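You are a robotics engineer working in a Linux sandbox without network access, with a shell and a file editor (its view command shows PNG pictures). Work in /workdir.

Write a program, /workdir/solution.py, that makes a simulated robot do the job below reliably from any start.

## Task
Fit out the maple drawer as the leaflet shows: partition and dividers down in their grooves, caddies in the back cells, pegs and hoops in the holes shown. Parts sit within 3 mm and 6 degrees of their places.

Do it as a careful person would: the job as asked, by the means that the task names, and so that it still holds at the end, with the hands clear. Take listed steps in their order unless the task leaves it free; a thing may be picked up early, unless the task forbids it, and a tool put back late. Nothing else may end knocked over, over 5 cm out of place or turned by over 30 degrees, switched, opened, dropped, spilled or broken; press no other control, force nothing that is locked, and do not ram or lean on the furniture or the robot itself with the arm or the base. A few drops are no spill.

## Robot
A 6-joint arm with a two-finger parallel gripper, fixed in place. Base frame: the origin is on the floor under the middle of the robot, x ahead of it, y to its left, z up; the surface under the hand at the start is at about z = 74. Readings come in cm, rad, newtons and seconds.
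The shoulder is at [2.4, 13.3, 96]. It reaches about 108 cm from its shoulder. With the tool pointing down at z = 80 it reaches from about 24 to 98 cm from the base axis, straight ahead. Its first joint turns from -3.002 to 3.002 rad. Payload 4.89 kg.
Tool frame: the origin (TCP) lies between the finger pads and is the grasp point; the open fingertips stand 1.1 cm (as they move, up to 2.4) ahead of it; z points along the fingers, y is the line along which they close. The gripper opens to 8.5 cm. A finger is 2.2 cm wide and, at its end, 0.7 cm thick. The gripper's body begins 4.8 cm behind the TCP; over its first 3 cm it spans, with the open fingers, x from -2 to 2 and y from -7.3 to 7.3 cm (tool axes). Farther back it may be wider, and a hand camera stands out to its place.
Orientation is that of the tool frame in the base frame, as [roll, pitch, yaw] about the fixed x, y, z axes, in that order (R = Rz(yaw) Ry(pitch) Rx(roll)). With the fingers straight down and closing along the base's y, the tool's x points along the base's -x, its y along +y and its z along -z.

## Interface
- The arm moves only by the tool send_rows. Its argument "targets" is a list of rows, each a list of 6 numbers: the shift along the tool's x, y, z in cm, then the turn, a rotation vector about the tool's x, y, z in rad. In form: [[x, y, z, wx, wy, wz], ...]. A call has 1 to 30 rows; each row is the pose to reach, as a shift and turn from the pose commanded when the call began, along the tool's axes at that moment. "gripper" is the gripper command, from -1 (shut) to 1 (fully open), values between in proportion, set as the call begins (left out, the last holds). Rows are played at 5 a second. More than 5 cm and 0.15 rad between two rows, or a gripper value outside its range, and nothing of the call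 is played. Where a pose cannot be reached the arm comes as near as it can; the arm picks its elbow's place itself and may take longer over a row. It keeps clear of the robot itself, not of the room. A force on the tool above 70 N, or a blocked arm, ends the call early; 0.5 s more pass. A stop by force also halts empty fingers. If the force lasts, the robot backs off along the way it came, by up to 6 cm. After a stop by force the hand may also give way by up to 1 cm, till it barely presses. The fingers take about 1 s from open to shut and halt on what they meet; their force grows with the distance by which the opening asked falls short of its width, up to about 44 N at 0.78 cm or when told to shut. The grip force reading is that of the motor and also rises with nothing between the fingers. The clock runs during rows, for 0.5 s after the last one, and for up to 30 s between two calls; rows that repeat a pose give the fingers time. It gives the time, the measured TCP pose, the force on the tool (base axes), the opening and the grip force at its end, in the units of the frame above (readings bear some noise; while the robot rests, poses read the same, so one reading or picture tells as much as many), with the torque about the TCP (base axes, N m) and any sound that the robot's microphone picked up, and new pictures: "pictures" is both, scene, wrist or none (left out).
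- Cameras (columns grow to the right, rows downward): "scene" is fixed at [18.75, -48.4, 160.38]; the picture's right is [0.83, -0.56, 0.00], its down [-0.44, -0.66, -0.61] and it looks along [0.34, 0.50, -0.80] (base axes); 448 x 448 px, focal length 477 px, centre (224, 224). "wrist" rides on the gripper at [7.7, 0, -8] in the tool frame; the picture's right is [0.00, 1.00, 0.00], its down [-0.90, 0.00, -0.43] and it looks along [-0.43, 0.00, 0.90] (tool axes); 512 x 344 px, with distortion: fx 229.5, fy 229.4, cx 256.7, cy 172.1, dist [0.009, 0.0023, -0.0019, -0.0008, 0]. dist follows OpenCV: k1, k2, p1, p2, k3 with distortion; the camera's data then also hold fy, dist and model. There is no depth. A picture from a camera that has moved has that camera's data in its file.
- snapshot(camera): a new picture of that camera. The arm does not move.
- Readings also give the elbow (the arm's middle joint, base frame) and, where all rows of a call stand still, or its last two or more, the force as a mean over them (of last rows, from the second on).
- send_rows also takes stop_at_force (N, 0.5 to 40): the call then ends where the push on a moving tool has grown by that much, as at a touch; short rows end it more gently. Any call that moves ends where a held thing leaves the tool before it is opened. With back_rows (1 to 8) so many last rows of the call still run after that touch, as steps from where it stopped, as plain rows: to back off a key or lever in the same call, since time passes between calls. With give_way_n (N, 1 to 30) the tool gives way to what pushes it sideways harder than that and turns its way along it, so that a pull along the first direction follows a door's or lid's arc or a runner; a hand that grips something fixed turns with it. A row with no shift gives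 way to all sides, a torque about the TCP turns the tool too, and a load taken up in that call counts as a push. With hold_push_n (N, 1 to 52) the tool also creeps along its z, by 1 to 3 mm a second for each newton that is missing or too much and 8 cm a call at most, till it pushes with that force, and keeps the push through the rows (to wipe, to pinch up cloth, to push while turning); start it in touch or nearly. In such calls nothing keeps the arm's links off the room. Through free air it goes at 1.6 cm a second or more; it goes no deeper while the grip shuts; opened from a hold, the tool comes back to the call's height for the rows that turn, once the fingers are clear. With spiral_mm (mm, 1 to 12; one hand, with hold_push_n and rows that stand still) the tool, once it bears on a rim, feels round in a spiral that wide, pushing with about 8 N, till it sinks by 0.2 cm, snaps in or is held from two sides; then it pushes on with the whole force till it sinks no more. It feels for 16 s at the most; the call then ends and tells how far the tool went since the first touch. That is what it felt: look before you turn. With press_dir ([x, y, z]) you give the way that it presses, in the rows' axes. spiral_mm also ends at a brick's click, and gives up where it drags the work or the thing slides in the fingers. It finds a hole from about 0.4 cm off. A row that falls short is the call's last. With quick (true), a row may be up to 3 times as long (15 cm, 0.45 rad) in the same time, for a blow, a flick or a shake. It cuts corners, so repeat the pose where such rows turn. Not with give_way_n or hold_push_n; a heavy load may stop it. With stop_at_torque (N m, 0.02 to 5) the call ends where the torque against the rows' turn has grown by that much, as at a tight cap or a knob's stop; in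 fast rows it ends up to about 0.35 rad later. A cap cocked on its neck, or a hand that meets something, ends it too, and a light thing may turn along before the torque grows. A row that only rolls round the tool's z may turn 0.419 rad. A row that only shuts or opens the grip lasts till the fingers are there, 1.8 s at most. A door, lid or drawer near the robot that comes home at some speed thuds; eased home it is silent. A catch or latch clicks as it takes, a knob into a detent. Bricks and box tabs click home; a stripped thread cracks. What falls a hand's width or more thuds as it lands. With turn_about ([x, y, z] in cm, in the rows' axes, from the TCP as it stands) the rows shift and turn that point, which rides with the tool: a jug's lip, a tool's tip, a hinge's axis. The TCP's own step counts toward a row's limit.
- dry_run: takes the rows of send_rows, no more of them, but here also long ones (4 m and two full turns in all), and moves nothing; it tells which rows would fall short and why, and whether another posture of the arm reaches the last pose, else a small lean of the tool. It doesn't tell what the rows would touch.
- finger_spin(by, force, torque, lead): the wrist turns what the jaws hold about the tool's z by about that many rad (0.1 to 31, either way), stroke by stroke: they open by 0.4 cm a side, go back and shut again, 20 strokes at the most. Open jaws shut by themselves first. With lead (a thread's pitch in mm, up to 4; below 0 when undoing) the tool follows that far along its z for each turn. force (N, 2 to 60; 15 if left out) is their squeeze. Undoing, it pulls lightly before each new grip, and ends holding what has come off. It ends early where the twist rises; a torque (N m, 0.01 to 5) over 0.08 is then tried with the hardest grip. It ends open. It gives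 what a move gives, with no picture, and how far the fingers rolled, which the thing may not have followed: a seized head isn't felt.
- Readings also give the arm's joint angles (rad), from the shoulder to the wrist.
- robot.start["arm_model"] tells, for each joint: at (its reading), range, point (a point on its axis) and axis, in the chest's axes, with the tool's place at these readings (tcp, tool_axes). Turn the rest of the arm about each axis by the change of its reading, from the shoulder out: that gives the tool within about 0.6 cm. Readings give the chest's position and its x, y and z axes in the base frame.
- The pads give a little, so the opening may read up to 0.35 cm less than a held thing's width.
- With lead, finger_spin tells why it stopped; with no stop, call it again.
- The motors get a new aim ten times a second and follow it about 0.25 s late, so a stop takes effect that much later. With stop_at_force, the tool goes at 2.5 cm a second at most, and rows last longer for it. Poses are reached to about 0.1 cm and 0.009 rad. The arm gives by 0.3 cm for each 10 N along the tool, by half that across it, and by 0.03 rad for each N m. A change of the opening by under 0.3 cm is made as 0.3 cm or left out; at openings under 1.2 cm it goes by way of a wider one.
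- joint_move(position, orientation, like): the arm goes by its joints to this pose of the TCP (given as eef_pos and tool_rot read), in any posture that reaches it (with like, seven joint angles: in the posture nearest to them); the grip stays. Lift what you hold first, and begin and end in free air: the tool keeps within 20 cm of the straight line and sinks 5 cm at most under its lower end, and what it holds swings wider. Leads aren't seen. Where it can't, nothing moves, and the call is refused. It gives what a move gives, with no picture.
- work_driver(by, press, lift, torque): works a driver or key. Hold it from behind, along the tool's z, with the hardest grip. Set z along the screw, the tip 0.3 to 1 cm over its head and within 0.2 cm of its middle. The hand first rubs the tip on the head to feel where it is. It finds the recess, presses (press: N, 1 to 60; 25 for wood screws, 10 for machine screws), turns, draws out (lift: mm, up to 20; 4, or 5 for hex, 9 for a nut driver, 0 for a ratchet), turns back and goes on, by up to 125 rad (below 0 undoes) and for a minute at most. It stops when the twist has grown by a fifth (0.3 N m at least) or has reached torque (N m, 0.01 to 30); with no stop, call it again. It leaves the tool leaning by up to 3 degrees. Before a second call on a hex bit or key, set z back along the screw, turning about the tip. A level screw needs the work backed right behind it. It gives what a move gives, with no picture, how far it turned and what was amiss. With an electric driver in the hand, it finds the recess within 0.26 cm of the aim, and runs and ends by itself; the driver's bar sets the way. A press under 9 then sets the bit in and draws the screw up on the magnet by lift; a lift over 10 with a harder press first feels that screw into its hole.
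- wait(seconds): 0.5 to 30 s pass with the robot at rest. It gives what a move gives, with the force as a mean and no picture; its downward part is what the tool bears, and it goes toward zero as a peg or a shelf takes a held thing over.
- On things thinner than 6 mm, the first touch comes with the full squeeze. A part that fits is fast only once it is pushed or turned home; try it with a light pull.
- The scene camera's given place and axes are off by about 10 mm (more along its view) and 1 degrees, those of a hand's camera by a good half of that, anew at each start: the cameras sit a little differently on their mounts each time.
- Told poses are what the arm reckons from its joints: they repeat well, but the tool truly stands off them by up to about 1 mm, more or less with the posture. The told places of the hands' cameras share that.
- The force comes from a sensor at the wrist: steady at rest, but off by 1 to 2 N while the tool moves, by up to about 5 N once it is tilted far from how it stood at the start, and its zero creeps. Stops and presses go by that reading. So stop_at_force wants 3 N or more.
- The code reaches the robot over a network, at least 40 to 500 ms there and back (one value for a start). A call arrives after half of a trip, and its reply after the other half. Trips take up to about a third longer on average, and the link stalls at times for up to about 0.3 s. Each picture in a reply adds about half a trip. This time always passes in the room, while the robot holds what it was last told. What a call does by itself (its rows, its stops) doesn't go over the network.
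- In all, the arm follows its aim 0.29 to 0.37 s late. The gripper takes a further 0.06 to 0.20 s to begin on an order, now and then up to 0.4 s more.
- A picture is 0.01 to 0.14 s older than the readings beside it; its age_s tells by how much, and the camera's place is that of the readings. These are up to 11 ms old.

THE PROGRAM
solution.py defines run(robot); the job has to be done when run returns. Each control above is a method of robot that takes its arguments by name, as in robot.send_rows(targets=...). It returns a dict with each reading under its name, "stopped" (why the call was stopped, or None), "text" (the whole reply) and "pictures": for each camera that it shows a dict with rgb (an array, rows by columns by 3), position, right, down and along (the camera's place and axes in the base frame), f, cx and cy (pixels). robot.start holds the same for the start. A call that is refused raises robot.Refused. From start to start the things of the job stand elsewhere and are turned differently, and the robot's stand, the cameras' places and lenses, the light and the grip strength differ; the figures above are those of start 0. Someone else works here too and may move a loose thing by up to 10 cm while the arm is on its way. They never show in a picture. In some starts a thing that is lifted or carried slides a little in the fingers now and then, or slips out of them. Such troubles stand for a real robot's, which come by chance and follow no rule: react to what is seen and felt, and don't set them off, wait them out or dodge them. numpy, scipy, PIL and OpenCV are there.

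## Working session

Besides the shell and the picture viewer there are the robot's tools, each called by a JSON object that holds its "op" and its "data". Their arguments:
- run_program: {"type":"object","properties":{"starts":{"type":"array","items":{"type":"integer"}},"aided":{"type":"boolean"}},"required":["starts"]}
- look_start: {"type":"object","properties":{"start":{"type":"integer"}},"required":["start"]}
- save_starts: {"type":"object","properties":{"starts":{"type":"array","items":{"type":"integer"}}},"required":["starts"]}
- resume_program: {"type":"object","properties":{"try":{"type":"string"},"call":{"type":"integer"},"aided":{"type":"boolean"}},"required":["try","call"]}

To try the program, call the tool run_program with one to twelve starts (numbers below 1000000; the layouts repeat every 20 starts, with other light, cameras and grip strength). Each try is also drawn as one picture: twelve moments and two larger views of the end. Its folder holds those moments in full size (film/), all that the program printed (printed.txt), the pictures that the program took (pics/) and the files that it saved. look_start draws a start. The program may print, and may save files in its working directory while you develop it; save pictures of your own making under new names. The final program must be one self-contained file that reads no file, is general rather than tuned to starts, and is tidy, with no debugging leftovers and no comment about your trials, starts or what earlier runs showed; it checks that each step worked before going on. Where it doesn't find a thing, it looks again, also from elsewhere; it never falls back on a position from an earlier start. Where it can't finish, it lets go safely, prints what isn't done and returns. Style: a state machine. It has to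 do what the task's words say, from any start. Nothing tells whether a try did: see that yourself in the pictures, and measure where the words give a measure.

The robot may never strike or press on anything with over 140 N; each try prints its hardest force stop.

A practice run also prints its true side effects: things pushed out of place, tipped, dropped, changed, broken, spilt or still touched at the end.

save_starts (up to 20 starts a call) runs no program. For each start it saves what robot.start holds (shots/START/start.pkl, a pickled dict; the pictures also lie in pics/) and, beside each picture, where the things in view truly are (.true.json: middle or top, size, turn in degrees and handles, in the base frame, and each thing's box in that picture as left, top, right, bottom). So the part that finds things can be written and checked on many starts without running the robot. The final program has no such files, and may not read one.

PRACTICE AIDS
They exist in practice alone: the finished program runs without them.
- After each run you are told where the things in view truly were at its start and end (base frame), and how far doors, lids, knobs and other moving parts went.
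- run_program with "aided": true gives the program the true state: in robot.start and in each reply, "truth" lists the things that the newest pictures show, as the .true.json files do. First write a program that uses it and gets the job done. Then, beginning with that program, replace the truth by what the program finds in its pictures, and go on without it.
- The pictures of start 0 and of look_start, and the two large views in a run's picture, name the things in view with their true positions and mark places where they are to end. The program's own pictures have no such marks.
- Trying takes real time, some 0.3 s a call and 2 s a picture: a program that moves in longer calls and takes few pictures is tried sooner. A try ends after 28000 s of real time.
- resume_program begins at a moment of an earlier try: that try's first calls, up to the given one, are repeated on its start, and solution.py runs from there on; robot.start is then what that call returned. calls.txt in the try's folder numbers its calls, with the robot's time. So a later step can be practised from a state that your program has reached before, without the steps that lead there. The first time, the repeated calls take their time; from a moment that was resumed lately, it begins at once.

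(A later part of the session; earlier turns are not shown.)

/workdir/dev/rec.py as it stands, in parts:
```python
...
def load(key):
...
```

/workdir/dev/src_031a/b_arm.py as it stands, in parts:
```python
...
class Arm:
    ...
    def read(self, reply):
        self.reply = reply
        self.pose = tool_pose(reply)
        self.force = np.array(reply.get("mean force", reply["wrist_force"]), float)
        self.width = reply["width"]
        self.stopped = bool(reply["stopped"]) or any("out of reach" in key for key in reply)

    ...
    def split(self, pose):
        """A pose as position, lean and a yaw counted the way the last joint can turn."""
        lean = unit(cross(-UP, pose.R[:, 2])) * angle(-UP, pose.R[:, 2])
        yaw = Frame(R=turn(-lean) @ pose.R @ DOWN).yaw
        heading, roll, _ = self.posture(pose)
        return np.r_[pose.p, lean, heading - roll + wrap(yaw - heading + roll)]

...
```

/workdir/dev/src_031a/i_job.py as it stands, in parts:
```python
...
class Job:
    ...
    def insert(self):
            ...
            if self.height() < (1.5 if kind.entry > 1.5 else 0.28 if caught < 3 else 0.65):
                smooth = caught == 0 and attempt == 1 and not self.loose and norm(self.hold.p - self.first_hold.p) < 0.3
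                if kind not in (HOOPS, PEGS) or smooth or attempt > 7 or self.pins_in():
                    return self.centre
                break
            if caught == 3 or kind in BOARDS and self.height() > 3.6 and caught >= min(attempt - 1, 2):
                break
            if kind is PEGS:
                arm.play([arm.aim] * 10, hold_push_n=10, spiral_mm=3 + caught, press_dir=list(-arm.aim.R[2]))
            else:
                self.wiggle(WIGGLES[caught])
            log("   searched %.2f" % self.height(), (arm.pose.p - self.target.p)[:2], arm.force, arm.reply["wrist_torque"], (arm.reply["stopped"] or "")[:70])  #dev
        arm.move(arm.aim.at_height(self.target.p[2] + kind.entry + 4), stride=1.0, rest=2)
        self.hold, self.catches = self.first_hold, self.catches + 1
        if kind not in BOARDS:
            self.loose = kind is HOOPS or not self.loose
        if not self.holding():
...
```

View /workdir/dev/t.png

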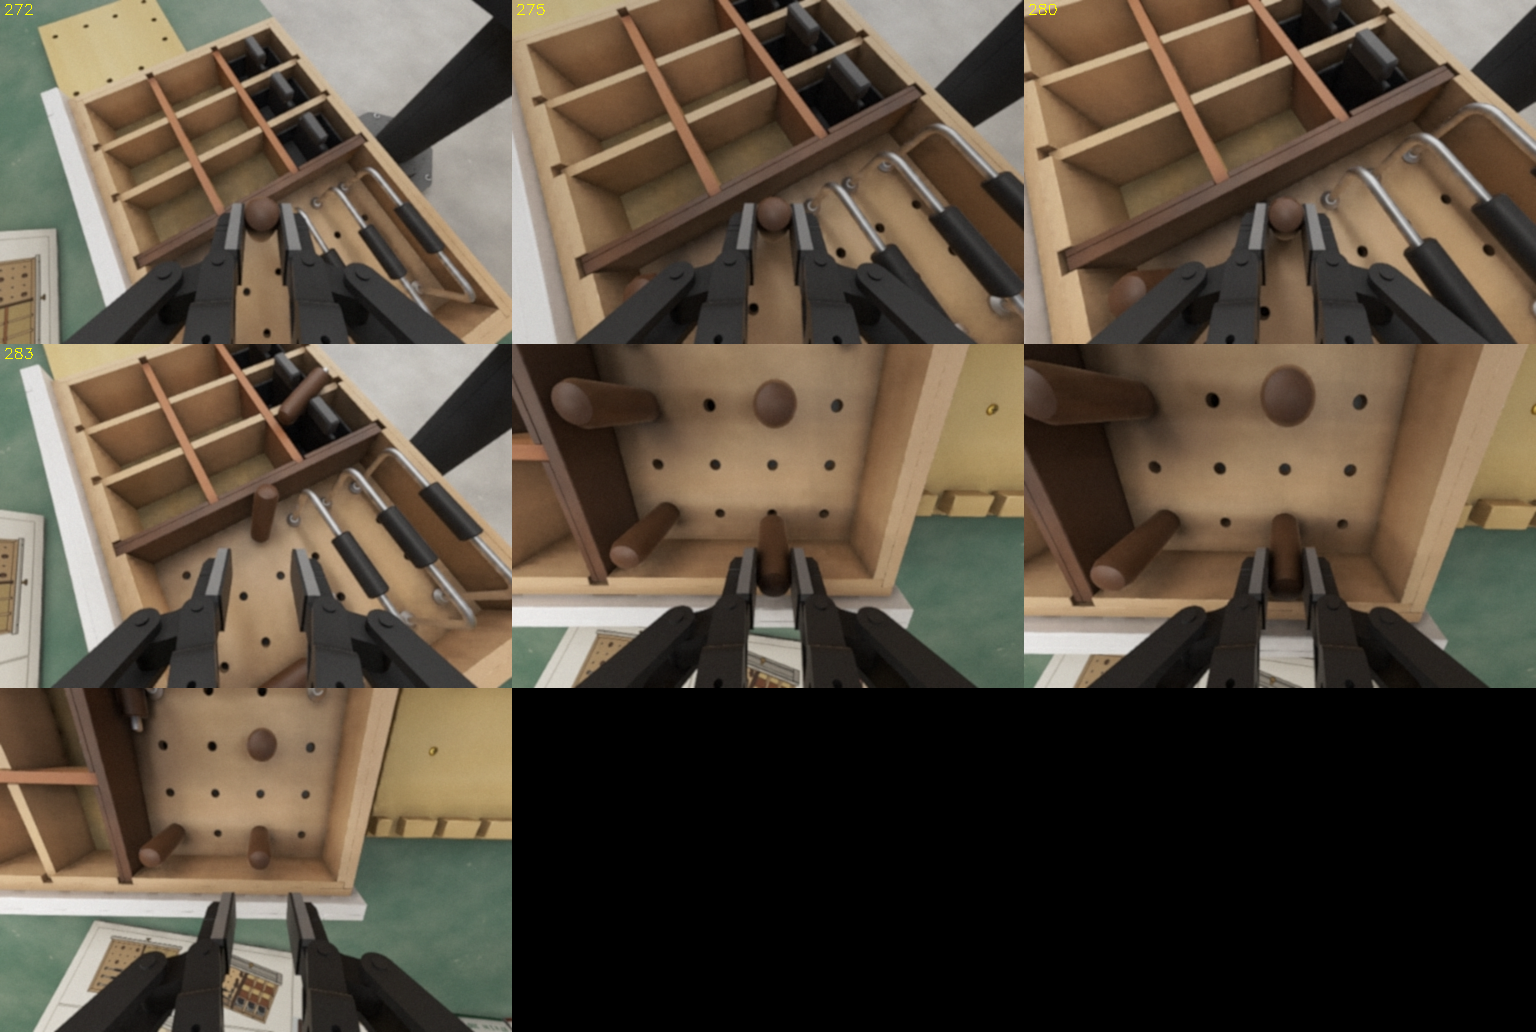

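```bash
cd /workdir/runs && grep -B9 "passed its limit" 025_start179/log.txt | cut -c1-150; python - <<'E'
import glob,re
tot=sp=0
for f in sorted(glob.glob('/workdir/runs/0[123]*/log.txt')):
    L=open(f).read().split('\n')
    for i,l in enumerate(L):
        m=re.match(r' *(\d+\.\d) insert peg',l)
        if not m: continue
        j=i+1
        while j<len(L) and not re.match(r' *\d+\.\d [a-z]',L[j]): j+=1
        if j>=len(L): continue
        tot+=1; body=L[i+1:j]; s=[b for b in body if 'searched' in b]
        if s:
            sp+=1; nxt=L[j].split()
            k=j; 
            after=[x for x in L[j+1:j+5] if 'sits' in x or 'LOSE' in x]
            print(f.split('/')[3],m[1],'%.0fs'%(float(nxt[0])-float(m[1])),nxt[1],'|',' ; '.join(re.sub(r' +',' ',b)[1:48] for b in body if 'searched' in b or 'down' in b)[:175],'|',after[0][3:28] if after else '')
print(tot,sp)
E
```

```text
 721.5 insert peg [42.34 -1.77 85.21] w 2.0
   down 0.85 [ 0.04 -0.02] [-0.2  0.   0.3] [0.02, -0.02, -0.03] stopped in row 7: the force on the tool changed by
   searched -0.18 [ 0.27 -0.03] [-1.08  0.48  7.65] [0.14, 0.08, -0.02] 
   down -0.18 [ 0.27 -0.04] [ 0.1 -0.3  0.2] [0.04, 0.0, -0.04] stopped in row 2: the force on the tool changed by
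   sits peg sup 0.64 col -0.61 [0.21 0.01 0.06]
 745.5 centre peg [42.54 -1.78 82.93] w 1.96
 745.5 release peg [42.54 -1.78 82.93] w 1.96
   drawer edges [ 0.11  0.09 -9.08] sup 0.14 n 148 [0] 
   sits peg sup 0.04 col -0.17 [-0.   -0.01 -0.  ]
   LOSE [42.61 -1.13 83.55] stopped in row 2: the force on the tool passed its limit at 70 N (the readings are from after the stop); the commanded pos
013_start63 368.1 22s centre | down 0.89 [-0.01 -0.06] [-0.1 -0.2 -0.9] [-0.01 ; searched -0.31 [0.04 0.17] [-2.47 -0.68 7.05] [ ; down -0.31 [0.05 0.2 ] [ 0.4 -0.4 0.4] [0.08, 0 | 
013_start69 421.5 38s centre | down 0.75 [-0.02 0.01] [-0.1 0.4 0.8] [-0.05, - ; searched 0.60 [ 0.26 -0.03] [-0.08 0.78 7.6 ] [ ; down 0.62 [ 0.17 -0.1 ] [-0.7 0. 1.3] [0.02, -0 ; searched -0.44 [0.56 0.02 | 
014_start74 616.3 23s centre | down 0.85 [ 0. -0.04] [-0.7 0.2 0.3] [-0.02, -0 ; searched -0.31 [-0.13 -0.07] [-2.72 0.3 7.93] [ ; down -0.31 [-0.14 -0.07] [ 0.4 0.4 11.9] [0.01, | sits peg sup 0.82 col 0.9
014_start74 898.8 22s centre | down 0.38 [-0.03 0.02] [ 0.2 -1.6 -0.2] [0.16,  ; searched 0.18 [ 0.1 -0.29] [ 0.16 -1.16 7.08] [ ; down 0.14 [ 0.07 -0.31] [ 0.2 -1. -0.4] [0.09,  | sits peg sup 0.75 col 0.9
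015_start76 563.1 24s centre | down 0.87 [0.05 0.03] [0.2 1.1 0.9] [-0.16, 0.0 ; searched -0.19 [0.09 0.16] [-1.02 0.94 8.34] [- ; down -0.19 [0.11 0.17] [-0.1 0.7 2. ] [-0.03, - | sits peg sup 0.81 col 0.9
015_start76 646.8 23s centre | down 0.79 [-0.03 -0.03] [-0.3 0.6 0.6] [-0.06,  ; searched -0.19 [-0.13 -0.01] [-0.71 1.64 8.33]  ; down -0.19 [-0.12 0. ] [-0.4 0.9 2.3] [-0.1, -0 | sits peg sup 0.76 col 0.7
015_start84 437.6 22s centre | down 0.84 [ 0.04 -0.02] [ 0.1 -0.5 0.2] [0.09,  ; searched -0.11 [0.23 0.05] [-0.92 0.25 7.65] [0 ; down -0.11 [0.27 0.03] [ 0.5 -0.6 1. ] [0.13, 0 | sits peg sup 0.05 col -0.
015_start84 603.6 10s centre | down 0.61 [-0.05 -0. ] [-0.3 -1.9 -0.5] [0.35,  ; searched -0.41 [-0.05 0.1 ] [-0.51 -1.75 5.13]  ; down -0.42 [-0.04 0.09] [-1.1 -2.1 1.7] [0.42,  | sits peg sup 0.87 col 0.8
019_start125 766.3 15s centre | down 0.72 [0.05 0.01] [ 0. -0.8 0.5] [0.13, 0.0 ; searched -0.43 [-0.06 -0.32] [-0.3 -0.71 7.39]  ; down -0.43 [-0.05 -0.31] [-0.4 -0.4 2.9] [0.06, | sits peg sup 0.83 col 0.2
019_start126 442.1 22s centre | down 0.83 [-0.06 -0.04] [-0.3 0.3 -0.4] [-0.02, ; searched -0.18 [-0.11 0.05] [-0.34 -0.18 7.45]  ; down -0.19 [-0.08 0.05] [-0.2 0.4 1.3] [-0.03,  | sits peg sup 0.84 col 0.9
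019_start128 408.4 22s centre | down 0.86 [ 0.01 -0. ] [0.2 0.1 0.6] [0.03, -0. ; searched -0.15 [ 0.13 -0. ] [-0.92 0.22 7.64] [ ; down -0.14 [ 0.11 -0.08] [0. 0.1 0.4] [-0.01, - | sits peg sup 0.60 col 0.8
019_start128 453.6 8s centre | down 1.15 [ 0.03 -0.02] [0.6 0.3 0.2] [-0.04, 0 ; searched 0.12 [-0.12 -0. ] [-0.79 0.74 6.62] [0 ; down 0.12 [-0.12 -0. ] [0.2 0.2 0.3] [0.02, 0.0 | sits peg sup 0.67 col 0.9
019_start128 485.7 38s centre | down 0.90 [-0.12 0. ] [1.3 1. 0.1] [-0.1, 0.17, ; searched 0.85 [-0.18 0.25] [1.14 1.04 7.32] [-0 ; down 0.82 [-0.16 0.31] [0.7 1. 0.6] [-0.05, 0.1 ; searched -0.22 [0.04 0.02 | sits peg sup 0.62 col 0.1
019_start129 433.4 22s centre | down 0.81 [-0.02 0.05] [-0.3 0.9 -1.1] [-0.11,  ; searched -0.13 [0.12 0.1 ] [-0.61 0.37 6.81] [- ; down -0.14 [0.12 0.08] [-1.1 0.4 -0.4] [-0.04,  | sits peg sup 0.82 col 0.1
019_start129 702.6 14s centre | down 0.96 [0.02 0. ] [1.8 0. 0. ] [0.0, 0.32, 0 ; searched 0.10 [-0.07 -0.21] [2.02 0.03 6.19] [- ; down 0.10 [-0.06 -0.19] [2.4 0.4 0.5] [0.02, 0. | sits peg sup 0.75 col 0.8
019_start131 657.6 7s centre | down 1.14 [-0.03 -0.06] [-1.5 -2.7 1. ] [0.17,  ; searched 0.21 [ 0.09 -0.08] [-1.67 -3.19 6.86]  ; down 0.21 [ 0.09 -0.08] [-0.6 -2.7 1.7] [0.25,  | sits peg sup 0.72 col 0.7
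020_start136 919.7 62s align | down 1.85 [-0. -0.03] [-0.4 0.5 -0.2] [-0.08, - ; searched 1.77 [0.24 0.01] [-0.45 0.75 7.99] [-0 ; down 1.77 [ 0.25 -0. ] [-0.5 0.5 1.6] [-0.14, - ; searched 1.78 [0.13 0.06] | 
020_start136 983.8 63s align | down 1.76 [0.02 0.08] [-0.8 0.9 0.8] [-0.17, -0 ; searched 1.76 [0.3 0.1] [-0.8 0.89 7.75] [-0.14 ; down 1.78 [0.25 0.05] [-0.2 1.3 0.6] [-0.18, -0 ; searched 1.76 [0.39 0.11] | 
020_start136 1049.0 62s align | down 1.76 [0.02 0.03] [-0.3 0.5 1. ] [-0.09, -0 ; searched 1.76 [ 0.08 -0.28] [-0.82 0.76 7.61] [ ; down 1.75 [ 0.01 -0.18] [-0.8 0.6 0.6] [-0.14,  ; searched 1.75 [ 0.04 -0.1 | 
020_start136 1114.0 63s align | down 1.78 [-0.06 -0.02] [-0.9 1.3 0.8] [-0.2, - ; searched 1.77 [-0.05 -0.3 ] [-1.07 0.86 7.55] [ ; down 1.76 [-0.17 -0.27] [-0.8 0.6 1.1] [-0.1, - ; searched 1.76 [-0.02 -0.2 | 
020_start136 1179.2 62s align | down 1.76 [-0.01 0.01] [-0.3 0.7 1. ] [-0.11, - ; searched 1.75 [0.3 0.05] [-1.03 0.8 7.56] [0.01 ; down 1.75 [0.31 0.04] [-0.9 0.9 0.3] [-0.16, -0 ; searched 1.73 [0.24 0.09] | 
020_start136 1244.2 63s align | down 1.74 [ 0.02 -0.03] [-0.6 0.7 0. ] [-0.12,  ; searched 1.76 [ 0.08 -0.33] [-0.8 0.73 7.4 ] [- ; down 1.76 [ 0.09 -0.33] [-0.4 1.2 0.5] [-0.2, - ; searched 1.76 [ 0.07 -0.2 | 
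020_start136 1309.1 62s align | down 1.73 [-0.01 -0.01] [-0.4 0.6 0.1] [-0.08,  ; searched 1.75 [-0.04 -0.26] [-0.61 0.53 7.28] [ ; down 1.76 [-0.09 -0.21] [0. 0.2 0.1] [-0.09, -0 ; searched 1.76 [-0.07 -0.2 | 
020_start136 1374.2 63s align | down 1.74 [-0.03 0.02] [-0.5 0.4 0.3] [-0.08, - ; searched 1.74 [0.25 0.04] [-0.77 0.53 7.16] [-0 ; down 1.74 [0.27 0.03] [-0.8 1.3 0.3] [-0.17, -0 ; searched 1.73 [0.36 0.06] | 
020_start136 1439.2 62s align | down 1.73 [-0.01 0.03] [-0.8 0.6 0.4] [-0.08, - ; searched 1.72 [0.27 0. ] [-0.73 0.6 7.22] [-0.0 ; down 1.72 [ 0.27 -0.03] [-0.6 0.9 0.5] [-0.19,  ; searched 1.72 [0.36 0.04] | 
020_start136 1504.2 63s align | down 1.73 [0. 0.05] [-0.3 1. 0.7] [-0.17, -0.05 ; searched 1.73 [ 0.03 -0.23] [-0.53 0.82 7.21] [ ; down 1.73 [ 0.04 -0.24] [-0.3 0.5 0.5] [-0.13,  ; searched 1.73 [-0.07 -0.1 | 
020_start136 1930.8 53s align | down 1.91 [0.09 0.02] [-0.1 2.7 2.3] [-0.17, -0 ; searched 1.12 [0.02 0.28] [0.43 3.45 6.52] [-0. ; down 1.12 [0.02 0.28] [-0.8 2.8 0.3] [-0.14, -0 ; searched 0.83 [0.09 0.33] | 
020_start136 1988.1 24s centre | down 0.74 [-0.01 -0.01] [ 0.5 1.4 -0.4] [-0.12, ; searched -0.24 [-0.12 -0.03] [0.13 1.67 6.98] [ ; down -0.25 [-0.13 -0.05] [0.5 1.5 0.5] [-0.14,  | sits peg sup 0.68 col 0.0
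020_start139 785.3 22s centre | down 0.90 [ 0.06 -0.01] [-0.5 0.8 0. ] [-0.11,  ; searched -0.24 [-0.16 0.12] [-1.03 1.03 7.69] [ ; down -0.24 [-0.16 0.11] [0.1 1.1 1.5] [-0.14, - | sits peg sup 0.81 col 0.4
020_start139 913.6 22s centre | down 0.76 [0.05 0.02] [-0.4 0.5 -0.6] [-0.11, - ; searched -0.30 [0.05 0.15] [-0.21 0.53 7.66] [- ; down -0.31 [0.12 0.14] [0. 0.3 1.6] [-0.09, -0. | sits peg sup 0.78 col 0.8
020_start140 935.4 23s centre | down 0.86 [-0. -0.03] [ 0.7 -0.5 -0.2] [0.06, 0 ; searched -0.10 [ 0.19 -0. ] [0.41 0.04 7.87] [0 ; down -0.09 [0.3 0.02] [ 0.5 -0.3 1.1] [0.06, -0 | sits peg sup 0.81 col 0.8
020_start140 991.8 23s centre | down 0.85 [ 0.01 -0. ] [ 0.2 -0.6 0.9] [-0.07,  ; searched -0.13 [-0.04 0.05] [ 0.29 -0.54 8.75]  ; down -0.15 [-0.05 0.07] [0. 0.2 2.7] [-0.04, -0 | sits peg sup 0.83 col 0.5
021_start142 3194.5 23s centre | down 0.90 [0.06 0.05] [ 0.7 0.6 -0.5] [-0.05, 0 ; searched -0.27 [ 0.11 -0.08] [0.11 0.78 7.41] [ ; down -0.27 [ 0.11 -0.07] [ 0.7 6.6 12.7] [0.08, | sits peg sup 0.80 col 0.5
021_start145 512.1 24s align | down 0.81 [-0.05 0.01] [-1.2 0.1 -0.7] [-0.01,  ; searched -0.17 [ 0.19 -0.05] [-2.41 0.57 7.51]  ; down -0.18 [ 0.18 -0.05] [-0.7 -0.2 0.1] [0.01, | 
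021_start145 537.9 8s centre | down 0.86 [-0.04 0.03] [ 0.1 -0.1 0.6] [-0.1, - ; searched -0.13 [-0.03 0.03] [-1.51 -0.71 6.93]  ; down -0.13 [-0.02 0.03] [-0.8 -0.2 0.8] [0.0, - | sits peg sup 0.82 col 0.0
021_start145 629.6 7s centre | down 0.47 [-0. 0.06] [ 1.4 -0.8 0.3] [0.26, 0.2 ; searched -0.37 [-0.02 0.02] [ 0.64 -0.64 5.44]  ; down -0.37 [-0.01 -0. ] [ 0.6 -1.2 3.8] [0.27,  | sits peg sup 0.84 col 0.5
021_start145 660.2 24s align | down 0.64 [0.04 0. ] [-0.4 0. -0.7] [-0.01, -0. ; searched -0.30 [0.24 0.03] [-0.08 -1.27 7.36] [ ; down -0.30 [0.23 0.01] [-5.4 -1.2 10.9] [0.05,  | 
021_start148 1055.7 18s centre | down 0.85 [0. 0.02] [ 0. -1.5 -0.2] [0.22, 0.04 ; searched -0.13 [ 0.14 -0.15] [-0.74 -1.46 7.85] ; down -0.14 [ 0.14 -0.16] [ 0.2 -1.5 0.8] [0.16, | sits peg sup 0.81 col 0.2
021_start149 749.4 16s align | down 0.72 [-0.02 0.05] [-0.5 0.2 -0.6] [0.0, -0 ; searched -0.16 [0.35 0.25] [-0.76 0.25 7.11] [0 ; down -0.17 [0.34 0.23] [-0.7 0.2 0.3] [-0.03, - | 
022_start150 615.1 23s centre | down 0.87 [ 0.02 -0.01] [-0.2 -0.7 -1. ] [0.07, ; searched -0.27 [-0.14 -0.12] [-0.16 -0.16 6.81] ; down -0.28 [-0.16 -0.12] [ 2.8 2.1 11.5] [0.2,  | sits peg sup 0.84 col 0.8
022_start151 447.8 58s centre | down 0.68 [ 0.05 -0.06] [-0.9 0. 0.9] [0.0, -0. ; searched 0.59 [ 0.27 -0.08] [-0.2 0.62 7.62] [0 ; down 0.55 [ 0.24 -0.2 ] [ 0.1 -0.4 0.3] [-0.06, ; searched 0.35 [ 0.72 -0.2 | sits peg sup 0.15 col 0.5
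022_start153 517.3 12s centre | down 0.76 [-0.02 0.03] [-0.6 0.1 1.4] [-0.01, - ; searched -0.27 [0.05 0.11] [-2.14 -0.06 8.35] [ ; down -0.27 [0.06 0.1 ] [-2.1 -0.1 6.2] [0.01, - | sits peg sup 0.82 col 0.1
022_start153 555.9 23s centre | down 0.75 [0.02 0.02] [-1.4 -0.4 0.6] [0.04, -0 ; searched -0.30 [0.19 0.12] [-1.21 -0.93 8.2 ] [ ; down -0.30 [0.23 0.12] [-5.2 -4.7 14.3] [-0.2,  | sits peg sup 0.81 col 0.7
022_start153 635.2 44s align | down 0.73 [-0.05 0.02] [-1. -0.5 1.6] [0.04, -0 ; searched 0.52 [-0.11 0.18] [-0.96 -0.27 8.12] [ ; down 0.48 [-0.13 0.28] [-1.4 0.1 2.2] [-0.07, - ; searched 0.26 [-0.12 0.41 | 
022_start153 684.9 63s align | down 0.72 [0.05 0.02] [-1. 0.3 1. ] [-0.03, -0. ; searched 0.55 [0.29 0.15] [-1.24 0.31 8.15] [0. ; down 0.53 [0.33 0.16] [-1. -0.6 0.8] [0.0, -0.2 ; searched 0.38 [-0.07 0.05 | 
022_start157 654.9 22s centre | down 0.86 [-0.05 -0.05] [ 0.4 -0.5 -0.5] [0.09, ; searched -0.29 [-0.04 0.1 ] [-0.21 0.64 7.18] [ ; down -0.29 [-0.04 0.1 ] [0.4 0.1 1.2] [0.06, 0. | sits peg sup 0.76 col 0.8
022_start158 638.7 8s centre | down 0.89 [ 0.04 -0. ] [-0.8 0.8 0.5] [-0.12, - ; searched -0.02 [-0.05 0.05] [-2.08 1.25 6.59] [ ; down -0.02 [-0.05 0.05] [-0.7 0.6 0.9] [-0.1, - | sits peg sup 0.80 col 0.9
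022_start158 670.3 22s centre | down 0.74 [ 0.01 -0.03] [-0.2 0.5 -0.2] [-0.07, ; searched -0.24 [0.18 0.12] [-0.57 1.42 7.62] [- ; down -0.24 [0.18 0.1 ] [-5.2 -0.1 14.6] [-0.19, | sits peg sup 0.76 col 0.9
022_start158 747.2 23s centre | down 0.69 [ 0.03 -0.01] [-0.2 0.8 0. ] [-0.12,  ; searched -0.23 [ 0.23 -0. ] [-0.5 0.64 7.61] [0 ; down -0.24 [ 0.24 -0.02] [-0.5 1.4 0.4] [-0.22, | sits peg sup 0.77 col 0.8
022_start159 429.5 22s centre | down 0.86 [0.06 0.01] [0.5 0.4 0.6] [-0.09, 0.0 ; searched -0.19 [0.05 0.25] [-1.9 0.1 7.96] [-0. ; down -0.20 [0.07 0.25] [0.8 0.6 1.8] [0.01, 0.0 | sits peg sup 0.80 col 0.0
023_start162 753.8 23s centre | down 0.85 [ 0.02 -0.03] [ 0.8 -0.1 0.6] [0.03,  ; searched -0.22 [-0.11 -0. ] [-0.25 -0.53 8.18]  ; down -0.22 [-0.13 0.01] [ 1.6 -1.2 1.8] [0.11,  | sits peg sup 0.83 col 0.1
023_start162 898.1 23s centre | down 0.83 [-0. 0.01] [0. 0. 0.6] [0.04, -0.01,  ; searched -0.17 [0.22 0.05] [-0.26 0.7 8.36] [0. ; down -0.19 [0.31 0.02] [0.1 0.2 1.6] [0.0, 0.0, | 
023_start163 2379.4 44s align | down 1.87 [ 0.04 -0.06] [-0.1 0.7 0.8] [-0.08,  ; searched 1.22 [ 0.08 -0.04] [-1.26 0.43 8.1 ] [ ; down 1.11 [ 0.11 -0.06] [0.3 0.1 0.7] [0.03, 0. ; searched 0.52 [ 0.2 -0.02 | 
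023_start164 1399.5 24s centre | down 0.73 [0.04 0.03] [ 0.6 0.3 -1. ] [-0.06, 0 ; searched -0.31 [0.28 0.08] [ 0.89 -0.7 6.87] [- ; down -0.31 [0.29 0.06] [-4. -2. 9.9] [-0.19, 0. | sits peg sup 0.83 col 0.5
023_start164 1580.9 24s centre | down 1.05 [-0.01 0. ] [0.7 0.2 0. ] [-0.02, 0.0 ; searched 0.03 [ 0.13 -0.05] [ 0.66 -0.23 7.59]  ; down 0.03 [ 0.15 -0.05] [-0.1 -0.5 0.8] [0.08,  | sits peg sup 0.77 col 0.8
023_start166 1030.3 40s centre | down 0.37 [ 0.11 -0.02] [0.4 0.5 1.2] [-0.05, - ; searched 0.32 [-0.1 -0.03] [1.45 1.1 7.66] [-0. ; down 0.30 [-0.08 -0.03] [0.6 0.5 0.7] [-0.04, - ; searched 0.12 [0.01 0.3 ] | sits peg sup 0.39 col 0.8
023_start166 1213.5 60s carry | down 0.44 [-0.02 0. ] [ 1.5 -0.6 1.8] [-0.1, 0. ; searched 0.41 [ 0.09 -0.34] [ 1.52 -0.01 8.35]  ; down 0.42 [ 0.04 -0.35] [ 1.6 -0.7 1.6] [-0.09, ; searched 0.38 [-0.02 -0.3 | 
023_start166 1344.7 60s align | down 0.97 [-0.02 -0.04] [0.5 0.7 0.9] [-0.06, 0 ; searched 0.70 [ 0.11 -0.33] [0.09 0.77 7.46] [0 ; down 0.65 [ 0.04 -0.31] [ 0.1 0.3 -0.2] [-0.04, ; searched 0.45 [-0. -0.3]  | 
023_start167 1010.3 7s centre | down 0.84 [ 0.07 -0. ] [ 1.2 1.3 -0.7] [-0.19,  ; searched -0.10 [-0.03 0.07] [-0.55 1.13 5.61] [ ; down -0.10 [-0.02 0.07] [0.6 1. 0.9] [-0.13, 0. | 
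023_start167 1092.3 23s centre | down 0.56 [-0.1 0.02] [ 0.2 0.9 -0.2] [-0.14, 0 ; searched -0.37 [0. 0.17] [0.67 0.21 6.55] [0.04 ; down -0.37 [-0.04 0.17] [2.3 2.2 8.8] [-0.03, 0 | sits peg sup 0.71 col 0.8
023_start168 1690.5 9s centre | down 0.86 [0.03 0.04] [-0.6 -1.2 1.5] [0.13, -0 ; searched -0.06 [-0.09 0.04] [-2.38 -1.19 7.75]  ; down -0.07 [-0.09 0.03] [-0.2 -0.4 1.6] [0.07,  | sits peg sup 0.69 col 0.7
023_start168 1725.4 43s align | down 0.95 [-0.12 -0.04] [ 0.4 -0.6 0.6] [0.08,  ; searched 0.60 [-0.25 0.11] [ 0.22 -1.37 8.03] [ ; down 0.50 [-0.25 0.15] [-0.6 -0.4 0.5] [0.05, - ; searched 0.12 [-0.22 0.27 | 
023_start168 1773.0 20s align | down 0.75 [ 0.02 -0. ] [ 0.8 -1.4 -0.4] [0.01,  ; searched -0.26 [-0.09 -0.3 ] [ 0.72 -1.74 7.56] ; down -0.26 [-0.06 -0.27] [-1.1 0. 4.6] [0.11, 0 | 
023_start168 2270.9 44s align | down 0.93 [-0.02 -0.01] [2. 0.2 2.1] [-0.02, 0. ; searched 0.69 [0.01 0.21] [ 2.12 -0.09 9.1 ] [- ; down 0.56 [0.1 0.31] [ 1.9 -0.9 1.4] [0.12, 0.3 ; searched 0.18 [-0.06 0.2  | 
025_start176 517.2 23s centre | down 0.87 [0.05 0.08] [-0.2 0. -0.1] [-0.02, -0 ; searched -0.15 [-0.1 0.05] [ 0.39 -1.32 7.33] [ ; down -0.15 [-0.08 0.05] [ 0.9 -0.2 0.6] [0.01,  | sits peg sup 0.80 col 0.5
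025_start177 465.8 22s centre | down 0.83 [-0. 0.03] [-0.1 0.3 0.4] [-0.03, -0. ; searched -0.22 [0.23 0.07] [-2.05 0.62 7.45] [0 ; down -0.24 [0.21 0.03] [-1.2 -0.1 0.3] [-0.02,  | sits peg sup 0.81 col 0.7
025_start178 487.9 8s centre | down 0.88 [-0. 0.01] [0.9 0.3 0.6] [-0.01, 0.08 ; searched -0.03 [0.01 0.08] [-0.49 0.34 6.78] [- ; down -0.03 [0.01 0.08] [0.4 0.1 0.7] [-0.03, 0. | sits peg sup 0.81 col 0.1
025_start179 637.7 24s centre | down 0.86 [ 0.04 -0.02] [-0.5 0.3 0. ] [-0.02,  ; searched -0.17 [0.16 0.13] [-0.59 0.8 7.61] [-0 ; down -0.18 [0.21 0.11] [-0.2 0. 1.3] [-0.02, -0 | sits peg sup 0.77 col 0.8
025_start179 721.5 24s centre | down 0.85 [ 0.04 -0.02] [-0.2 0. 0.3] [0.02, -0 ; searched -0.18 [ 0.27 -0.03] [-1.08 0.48 7.65]  ; down -0.18 [ 0.27 -0.04] [ 0.1 -0.3 0.2] [0.04, | sits peg sup 0.04 col -0.
025_start179 1288.4 24s centre | down 1.04 [-0.02 -0.02] [-1.2 -1.8 0.1] [0.0, - ; searched -0.06 [ 0.1 -0.11] [-0.55 -2.16 7.59]  ; down -0.10 [ 0.06 -0.1 ] [-1.3 -2. 0.3] [0.02,  | sits peg sup 0.81 col 0.6
025_start181 1166.0 24s centre | down 0.77 [-0.02 -0.04] [ 0.7 0.3 -0.5] [0.0, 0 ; searched -0.13 [0.14 0.08] [ 0.15 -1.03 6.73] [ ; down -0.15 [0.24 0.05] [ 1.1 0.1 -0.4] [-0.01,  | sits peg sup 0.72 col 0.7
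025_start182 606.6 8s centre | down 0.88 [0. 0.03] [-0.6 -0.5 1. ] [0.06, 0.07 ; searched -0.00 [0. 0.02] [-1.22 -0.5 6.12] [0.0 ; down -0.00 [-0.01 0.02] [ 0.2 -0.8 1.6] [0.1, - | sits peg sup 0.79 col 0.2
025_start183 541.5 23s centre | down 0.86 [-0. -0.03] [0.3 0.2 0.1] [-0.05, 0.0 ; searched -0.16 [ 0.14 -0.03] [-0.94 -0.03 7.24] ; down -0.15 [ 0.19 -0.06] [-0.3 0.2 0.2] [-0.07, | sits peg sup 0.80 col 0.9
025_start186 540.2 23s centre | down 0.84 [0.03 0.02] [0.4 0.8 1. ] [-0.11, 0.0 ; searched -0.19 [-0.08 0.02] [-0.04 0.99 7.54] [ ; down -0.19 [-0.05 0.03] [-0.2 0.7 1.5] [0.0, 0. | sits peg sup 0.81 col 0.7
025_start187 498.2 22s centre | down 0.79 [ 0.02 -0.01] [-0.2 -0.9 -0.4] [0.12, ; searched -0.22 [-0.17 0.1 ] [-1.02 0.68 7.14] [ ; down -0.22 [-0.16 0.1 ] [ 0.6 -0.8 1.1] [0.19,  | sits peg sup 0.82 col 0.6
025_start187 542.1 22s centre | down 0.87 [0.03 0.03] [-0.2 -0.6 -0.5] [0.01, - ; searched -0.14 [-0.01 0.08] [-0.85 -1.24 6.85]  ; down -0.15 [0. 0.07] [ 0. -0.9 0.1] [0.09, -0.0 | sits peg sup 0.76 col 0.6
026_start188 3368.2 13s centre | down 0.98 [-0.01 -0.06] [-1.4 1.4 0.6] [-0.15,  ; searched -0.09 [-0.24 0.05] [-1.33 0.94 7.23] [ ; down -0.09 [-0.23 0.05] [-0.9 1.2 0. ] [-0.13,  | sits peg sup 0.75 col 0.8
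026_start188 3741.0 23s centre | down 0.59 [-0.02 0.02] [0.5 0.2 0.4] [0.05, -0. ; searched -0.39 [-0.02 -0.01] [0.46 1.02 6.9 ] [ ; down -0.39 [ 0.01 -0.01] [ 3.2 -1.4 11.2] [-0.2 | sits peg sup 0.77 col 0.7
026_start189 1164.6 25s centre | down 0.70 [ 0.01 -0.01] [-0.7 1.3 -2.9] [-0.15, ; searched -0.27 [-0.02 0.03] [-0.96 1.01 4.37] [ ; down -0.28 [-0.01 0.05] [-0.8 0.1 -2.5] [-0.11, | sits peg sup 0.76 col 0.7
026_start190 915.2 24s centre | down 0.83 [-0.02 0.04] [ 0.2 -0.3 -0.4] [-0.08, ; searched -0.10 [0.14 0.06] [-0.23 -0.1 7.3 ] [0 ; down -0.10 [0.15 0.06] [0.6 0.2 0.8] [-0.06, 0. | sits peg sup 0.85 col 0.1
026_start190 1325.0 10s centre | down 0.50 [-0.02 -0.03] [-3.5 1.7 0.9] [-0.08,  ; searched -0.42 [ 0.02 -0.04] [-3.77 1.96 5.45]  ; down -0.42 [ 0.03 -0.04] [-3.5 1.9 3.6] [-0.1,  | sits peg sup 0.77 col 0.7
026_start191 795.0 9s centre | down 0.77 [ 0.03 -0.04] [-0.3 -0.5 0.5] [0.0, - ; searched -0.13 [ 0.03 -0.15] [-2.08 -0.17 7.28] ; down -0.13 [ 0.02 -0.15] [ 0.1 -0.2 0.4] [0.01, | sits peg sup 0.84 col 0.5
026_start191 1006.1 10s centre | down 0.72 [0.02 0.09] [0.1 2.6 1.1] [-0.27, -0. ; searched -0.21 [-0.09 0.02] [0.48 3.75 6.91] [- ; down -0.21 [-0.08 0.02] [0.8 2.8 1.1] [-0.32, - | sits peg sup 0.83 col 0.5
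026_start192 1498.6 24s centre | down 0.64 [-0. -0.01] [-0.3 -2.1 1.7] [-0.12, - ; searched -0.30 [-0.01 0.13] [-0.18 -1.39 9.06]  ; down -0.31 [-0.06 0.16] [ 2.5 -7.2 11.9] [-0.19 | sits peg sup 0.85 col 0.7
026_start192 1556.3 24s centre | down 0.66 [-0.03 0.06] [ 0.2 -1.3 1.1] [-0.14,  ; searched -0.27 [0.07 0.08] [-1.49 -2.01 8.96] [ ; down -0.28 [0.06 0.05] [-0.7 -2. 2.2] [-0.12, - | sits peg sup 0.84 col 0.6
026_start192 1612.3 12s centre | down 0.46 [ 0.06 -0.02] [ 0.3 -1.1 1.1] [0.07,  ; searched -0.56 [0.03 0.15] [ 0.28 -1.94 6.36] [ ; down -0.55 [0.02 0.15] [ 1.1 -1.8 -0.4] [0.13,  | sits peg sup 0.80 col 0.8
026_start192 1728.4 24s centre | down 0.66 [-0.01 -0.03] [ 0.7 -2.9 -0.4] [0.11, ; searched -0.36 [-0.08 -0.08] [ 1.03 -2. 7.77] [ ; down -0.36 [-0.11 -0.1 ] [ 5. -1.2 11.9] [0.26, | sits peg sup 0.84 col 0.3
026_start193 1334.5 24s centre | down 0.85 [ 0. -0.04] [-0.3 0. 0.5] [-0.01, -0. ; searched -0.16 [-0.06 -0.01] [-0.84 1.23 7.49]  ; down -0.17 [-0.03 -0.01] [0.3 0. 0.7] [-0.02, 0 | sits peg sup 0.84 col 0.8
026_start193 1498.3 24s centre | down 0.59 [-0.02 0.02] [ 0. -1.3 0.3] [0.07, 0. ; searched -0.50 [ 0.04 -0.04] [ 0.32 -1.66 7.77] ; down -0.50 [ 0.04 -0.07] [-0.02 0.42 9.03] [0.3 | sits peg sup 0.82 col 0.5
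028_start197 560.1 8s centre | down 0.70 [-0.03 -0.03] [-0.4 -0.2 0.9] [0.08,  ; searched -0.17 [-0.06 -0.05] [-1.31 0.44 6.29]  ; down -0.17 [-0.06 -0.05] [-0.4 0.5 0.6] [-0.07, | sits peg sup 0.75 col 0.8
028_start198 522.7 23s centre | down 0.87 [ 0.03 -0. ] [0.4 0.1 0. ] [-0.01, 0. ; searched -0.13 [0.11 0.14] [ 0.36 -0.03 7.31] [ ; down -0.11 [0.23 0.14] [ 1.9 -0.2 0.4] [0.11, - | sits peg sup 0.78 col 0.9
028_start198 570.6 8s centre | down 0.95 [ 0.02 -0.01] [ 1. -0.3 -0.1] [0.08,  ; searched 0.01 [ 0.08 -0.08] [-0.68 0.14 6.47] [ ; down 0.01 [ 0.08 -0.08] [ 0.2 -0.4 -0.1] [0.02, | sits peg sup 0.83 col 0.7
028_start198 602.6 8s centre | down 0.91 [ 0.02 -0.01] [ 0.6 -0.1 0.6] [0.02,  ; searched 0.03 [ 0.01 -0.06] [-0.66 0.81 6.81] [ ; down 0.03 [-0. -0.05] [ 0.4 -0.1 0.4] [0.01, 0. | sits peg sup 0.81 col 0.8
028_start199 522.0 9s centre | down 0.88 [ 0.02 -0. ] [ 0.5 -0.3 0.6] [0.07, 0 ; searched -0.04 [-0.01 0.06] [-0.45 -0.25 6.96]  ; down -0.04 [-0.01 0.06] [ 0.2 -0.1 1.4] [0.03,  | sits peg sup 0.82 col 0.5
028_start202 495.8 23s centre | down 0.85 [-0.01 -0.04] [ 0.1 1. -0.3] [-0.12,  ; searched -0.17 [0.11 0.15] [-0.98 0.64 7.43] [- ; down -0.17 [0.14 0.18] [-0.3 0.4 -0.1] [-0.05,  | sits peg sup 0.78 col 0.9
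028_start203 532.3 24s centre | down 0.82 [-0.04 0.06] [-0.6 -0.1 -0.8] [0.02,  ; searched -0.12 [0.13 0.07] [-1.37 0.03 7.42] [0 ; down -0.12 [0.14 0.06] [-1. -0.5 0.4] [-0.01, - | sits peg sup 0.79 col 0.9
028_start203 583.2 24s centre | down 0.74 [-0. 0.03] [ 0.5 -0.5 -0.8] [0.08, 0. ; searched -0.26 [-0.04 -0.01] [ 0.02 -0.37 7.19] ; down -0.26 [-0.03 -0.01] [0.5 0.1 0.3] [-0.1, - | sits peg sup 0.79 col 0.9
028_start203 636.5 9s centre | down 0.85 [0.06 0.05] [0. 1.1 0.5] [-0.14, 0.01 ; searched -0.05 [ 0.08 -0.01] [-0.96 0.92 6.38]  ; down -0.05 [ 0.07 -0.01] [0.7 0.3 0. ] [-0.04,  | sits peg sup 0.78 col 0.6
028_start204 1009.0 25s align | down 0.82 [ 0.07 -0. ] [-0.3 1.1 -0.1] [-0.15,  ; searched -0.22 [-0.02 0.09] [-0.53 1.22 7.47] [ ; down -0.22 [0.01 0.1 ] [-0.3 0.7 0.6] [-0.08, - | 
028_start204 1047.2 25s carry | down 0.79 [-0.02 -0.01] [-0.5 1.4 -0.3] [-0.1,  ; searched -0.26 [-0.04 -0.08] [-0.68 2.34 7.2 ]  ; down -0.25 [-0.08 -0.08] [-0.3 0.7 1. ] [-0.07, | 
028_start204 1163.8 25s align | down 0.80 [-0.01 0.02] [0.7 0.9 0. ] [-0.14, 0. ; searched -0.34 [-0.04 0.17] [0.2 1.08 7.52] [-0 ; down -0.34 [-0.04 0.17] [-0.9 -3.6 12.2] [-0.24 | 
028_start204 1191.7 23s centre | down 0.75 [-0.01 0.09] [ 0.3 -0.1 0.1] [-0.16,  ; searched -0.34 [-0.04 -0.06] [ 0.91 -0.9 7.33]  ; down -0.34 [-0.03 -0.06] [ 3.8 1.9 11.3] [-0.03 | sits peg sup 0.80 col -0.
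028_start206 581.8 24s centre | down 0.83 [0. 0.01] [-0.6 -0.1 0.4] [0.04, -0.0 ; searched -0.16 [0.18 0.06] [-1.02 0.72 7.97] [0 ; down -0.17 [0.19 0.05] [-0.7 0. 0.9] [-0.06, -0 | sits peg sup 0.80 col 0.9
028_start208 561.7 8s centre | down 0.84 [ 0.09 -0.03] [-0.4 -0.1 0.9] [0.04,  ; searched -0.07 [0.04 0.02] [-2.06 -0.01 7.09] [ ; down -0.07 [0.03 0.02] [-0.6 -0.2 0.4] [0.02, - | sits peg sup 0.70 col 0.9
029_start209 463.6 8s centre | down 0.72 [ 0.03 -0.06] [-0.3 -0.3 0.3] [-0.01, ; searched -0.17 [ 0.03 -0.09] [-1.48 -0.77 6.33] ; down -0.17 [ 0.02 -0.08] [ 0. -0.2 0.3] [-0.01, | sits peg sup 0.81 col 0.5
029_start209 576.3 23s centre | down 0.55 [0.03 0.07] [-1.6 -1.5 1.5] [0.14, -0 ; searched -0.44 [0.06 0.02] [-2.2 -0.84 8.86] [0 ; down -0.44 [0.08 0.02] [-1.8 3.5 12.9] [0.37, - | sits peg sup 0.82 col 0.8
029_start209 634.4 14s centre | down 0.63 [ 0.04 -0.07] [-1.1 -3.3 2.7] [-0.09, ; searched -0.50 [-0.02 0.25] [-1.17 -3.53 9.07]  ; down -0.50 [-0.02 0.25] [-1.2 -3.25 2.79] [-0.0 | sits peg sup 0.74 col 0.6
029_start210 562.7 17s align | down 0.81 [0.03 0.03] [-0.3 0.6 0.1] [-0.08, -0 ; searched -0.07 [ 0.11 -0.34] [-1.19 0.39 7.59]  ; down -0.08 [ 0.11 -0.31] [0.1 0.9 0.6] [0.02, - | 
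029_start212 542.6 24s centre | down 0.85 [-0.02 -0.03] [-1. -0.1 0.3] [0.02, - ; searched -0.22 [-0.12 -0.08] [-3.37 0.2 7.28] [ ; down -0.21 [-0.13 -0.03] [-0.1 -2.4 11.1] [-0.1 | sits peg sup 0.80 col 0.1
029_start212 664.2 24s centre | down 0.86 [-0. 0.01] [ 0.2 0.2 -0.4] [-0.02, 0. ; searched -0.16 [-0.09 -0.07] [ 0.1 -1.35 6.96]  ; down -0.16 [-0.08 -0.06] [-0.2 -0.1 -0.2] [0.06 | sits peg sup 0.83 col 0.4
029_start214 542.2 8s centre | down 0.88 [0.05 0.02] [-0.8 -0.4 0. ] [0.03, -0 ; searched -0.04 [-0.02 0.02] [-1.5 -0.31 5.89] [ ; down -0.04 [-0.02 0.02] [-0.1 -0.1 0.3] [-0.03, | sits peg sup 0.83 col 0.0
029_start215 548.7 8s centre | down 0.74 [-0.03 0.04] [ 0.3 -1.1 4.8] [0.59, - ; searched -0.22 [0.07 0.02] [-0.93 -0.96 10.48]  ; down -0.22 [0.06 0.02] [ 0.2 -0.3 5.1] [0.58, - | sits peg sup 0.75 col 0.1
029_start216 477.2 10s centre | down 0.91 [0.03 0.05] [0.3 0. 0.1] [0.04, 0.06, ; searched -0.09 [ 0.02 -0.09] [-1.39 -0.09 7.1 ] ; down -0.09 [ 0.01 -0.09] [0.2 0. 0.8] [0.01, 0. | sits peg sup 0.81 col 0.3
029_start216 573.0 23s centre | down 0.83 [-0.02 0.01] [-0.3 0. 0. ] [0.02, -0. ; searched -0.26 [-0.08 0.14] [-0.01 -0.09 7.63]  ; down -0.27 [0.02 0.11] [ 0.3 -0.3 2. ] [0.07, 0 | sits peg sup 0.78 col 0.5
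029_start218 575.8 23s centre | down 0.82 [-0.03 -0.05] [ 0.6 -0.5 -0.5] [0.12, ; searched -0.12 [ 0.02 -0.07] [0.01 0.46 7.69] [ ; down -0.12 [ 0.01 -0.09] [0.2 1. 1.4] [-0.04, - | sits peg sup 0.79 col 0.9
029_start219 563.1 9s centre | down 0.85 [-0.03 -0.03] [0.7 0.3 0.8] [-0.02, 0 ; searched -0.02 [-0.08 -0.1 ] [-0.75 0.3 6.45] [ ; down -0.02 [-0.08 -0.1 ] [0.4 0.3 0.9] [-0.04,  | sits peg sup 0.81 col 0.2
029_start219 638.3 25s centre | down 0.84 [-0. 0.03] [ 0.7 -0.3 1.1] [0.09, 0.0 ; searched -0.18 [-0.13 0.18] [-0.08 0.99 7.84] [ ; down -0.18 [-0.13 0.16] [ 1.3 -0.1 1. ] [0.05,  | sits peg sup 0.81 col -0.
029_start220 660.6 25s centre | down 0.52 [-0.02 0.1 ] [ 3.2 1.9 -1. ] [-0.06,  ; searched -0.60 [-0.15 0.08] [3.59 2.81 6.04] [0 ; down -0.61 [-0.18 0.08] [7.5 2.9 2.1] [0.05, 0. | sits peg sup 0.84 col 0.8
031_start228 1687.1 25s centre | down 0.90 [ 0.04 -0.02] [ 0.7 0.6 -0.4] [-0.15, ; searched -0.08 [0.16 0.16] [-0.82 0.67 7.19] [- ; down -0.08 [0.16 0.18] [0.7 0.1 0.9] [-0.08, 0. | sits peg sup 0.38 col 0.9
467 119
```

```bash
cd /workdir/dev && export OMP_NUM_THREADS=1 OPENBLAS_NUM_THREADS=1; cat > z18.py <<'E'
from lib import *
for run in ('031_start228','029_start216','029_start219','029_start212','029_start209','028_start203','028_start198','025_start179'):
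    C=load(run)
    for i,(n,kw,r,tag) in enumerate(C):
        if 'spiral_mm' in kw:
            p=C[i-1][2]; print(run,'%.0fs'%(r['clock']-p['clock']),np.subtract(r['eef_pos'],p['eef_pos']),[l for l in r['text'].split('\n') if l.split(':')[0] not in p and not l.startswith(('mean','stops'))])
E
timeout 100 python z18.py | cut -c1-330; grep -n "spiral\|wiggle" src_013/i_job.py src_015/i_job.py | head
```

```text
031_start228 18s [ 0.12  0.18 -0.98] ['the tool went since the first touch: [0.13, 0.17, -0.09]']
029_start216 5s [-0.01 -0.14 -1.  ] ['the tool went since the first touch: [-0.02, -0.14, -1.02]', 'stopped in row 10: it sank and bears again, or is held from two sides; the commanded pose is now the measured one']
029_start216 18s [-0.06  0.13 -1.09] ['the tool went since the first touch: [-0.08, 0.17, -0.18]']
029_start219 3s [-0.05 -0.07 -0.87] ['the tool went since the first touch: [-0.07, -0.05, -0.89]', 'stopped in row 10: it sank and bears again, or is held from two sides; the commanded pose is now the measured one']
029_start219 19s [-0.13  0.15 -1.02] ['the tool went since the first touch: [-0.13, 0.14, -0.16]']
029_start212 18s [-0.1  -0.05 -1.07] ['the tool went since the first touch: [-0.1, -0.06, -0.19]']
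029_start212 18s [-0.09 -0.08 -1.02] ['the tool went since the first touch: [-0.1, -0.08, -0.14]']
029_start209 3s [ 0.   -0.03 -0.89] ['the tool went since the first touch: [0.02, -0.04, -0.89]', 'stopped in row 10: it sank and bears again, or is held from two sides; the commanded pose is now the measured one']
029_start209 18s [ 0.03 -0.05 -0.99] ['the tool went since the first touch: [0.02, -0.05, -0.1]']
029_start209 9s [-0.06  0.32 -1.13] ['the tool went since the first touch: [-0.08, 0.33, -1.14]', 'stopped in row 10: it sank and bears again, or is held from two sides; the commanded pose is now the measured one']
028_start203 18s [ 0.17  0.01 -0.94] ['the tool went since the first touch: [0.14, 0.03, -0.08]']
028_start203 18s [-0.04 -0.04 -1.  ] ['the tool went since the first touch: [-0.04, 0.0, -0.11]']
028_start203 3s [ 0.02 -0.06 -0.9 ] ['the tool went since the first touch: [0.01, -0.06, -0.89]', 'stopped in row 10: it sank and bears again, or is held from two sides; the commanded pose is now the measured one']
028_start198 18s [ 0.08  0.14 -1.  ] ['the tool went since the first touch: [0.11, 0.14, -0.12]']
028_start198 3s [ 0.06 -0.07 -0.94] ['the tool went since the first touch: [0.03, -0.05, -0.91]', 'stopped in row 10: it sank and bears again, or is held from two sides; the commanded pose is now the measured one']
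028_start198 3s [-0.01 -0.05 -0.88] ['the tool went since the first touch: [-0.01, -0.05, -0.89]', 'stopped in row 10: it sank and bears again, or is held from two sides; the commanded pose is now the measured one']
025_start179 18s [ 0.12  0.15 -1.03] ['the tool went since the first touch: [0.15, 0.14, -0.14]']
025_start179 18s [ 0.23 -0.01 -1.03] ['the tool went since the first touch: [0.19, 0.02, -0.15]']
025_start179 19s [ 0.12 -0.09 -1.1 ] ['the tool went since the first touch: [0.1, -0.06, -0.22]']
src_013/i_job.py:103:    def wiggle(self, radius):
src_013/i_job.py:247:                arm.play([arm.aim] * 10, hold_push_n=10, spiral_mm=3 + caught, press_dir=list(-arm.aim.R[2]))
src_013/i_job.py:249:                self.wiggle((0.14, 0.22, 0.32)[caught])
src_015/i_job.py:107:    def wiggle(self, radius):
src_015/i_job.py:276:            self.wiggle(WIGGLES[(attempt - 2) % 3])
src_015/i_job.py:287:                arm.play([arm.aim] * 10, hold_push_n=10, spiral_mm=3 + caught, press_dir=list(-arm.aim.R[2]))
src_015/i_job.py:289:                self.wiggle(WIGGLES[caught])
```

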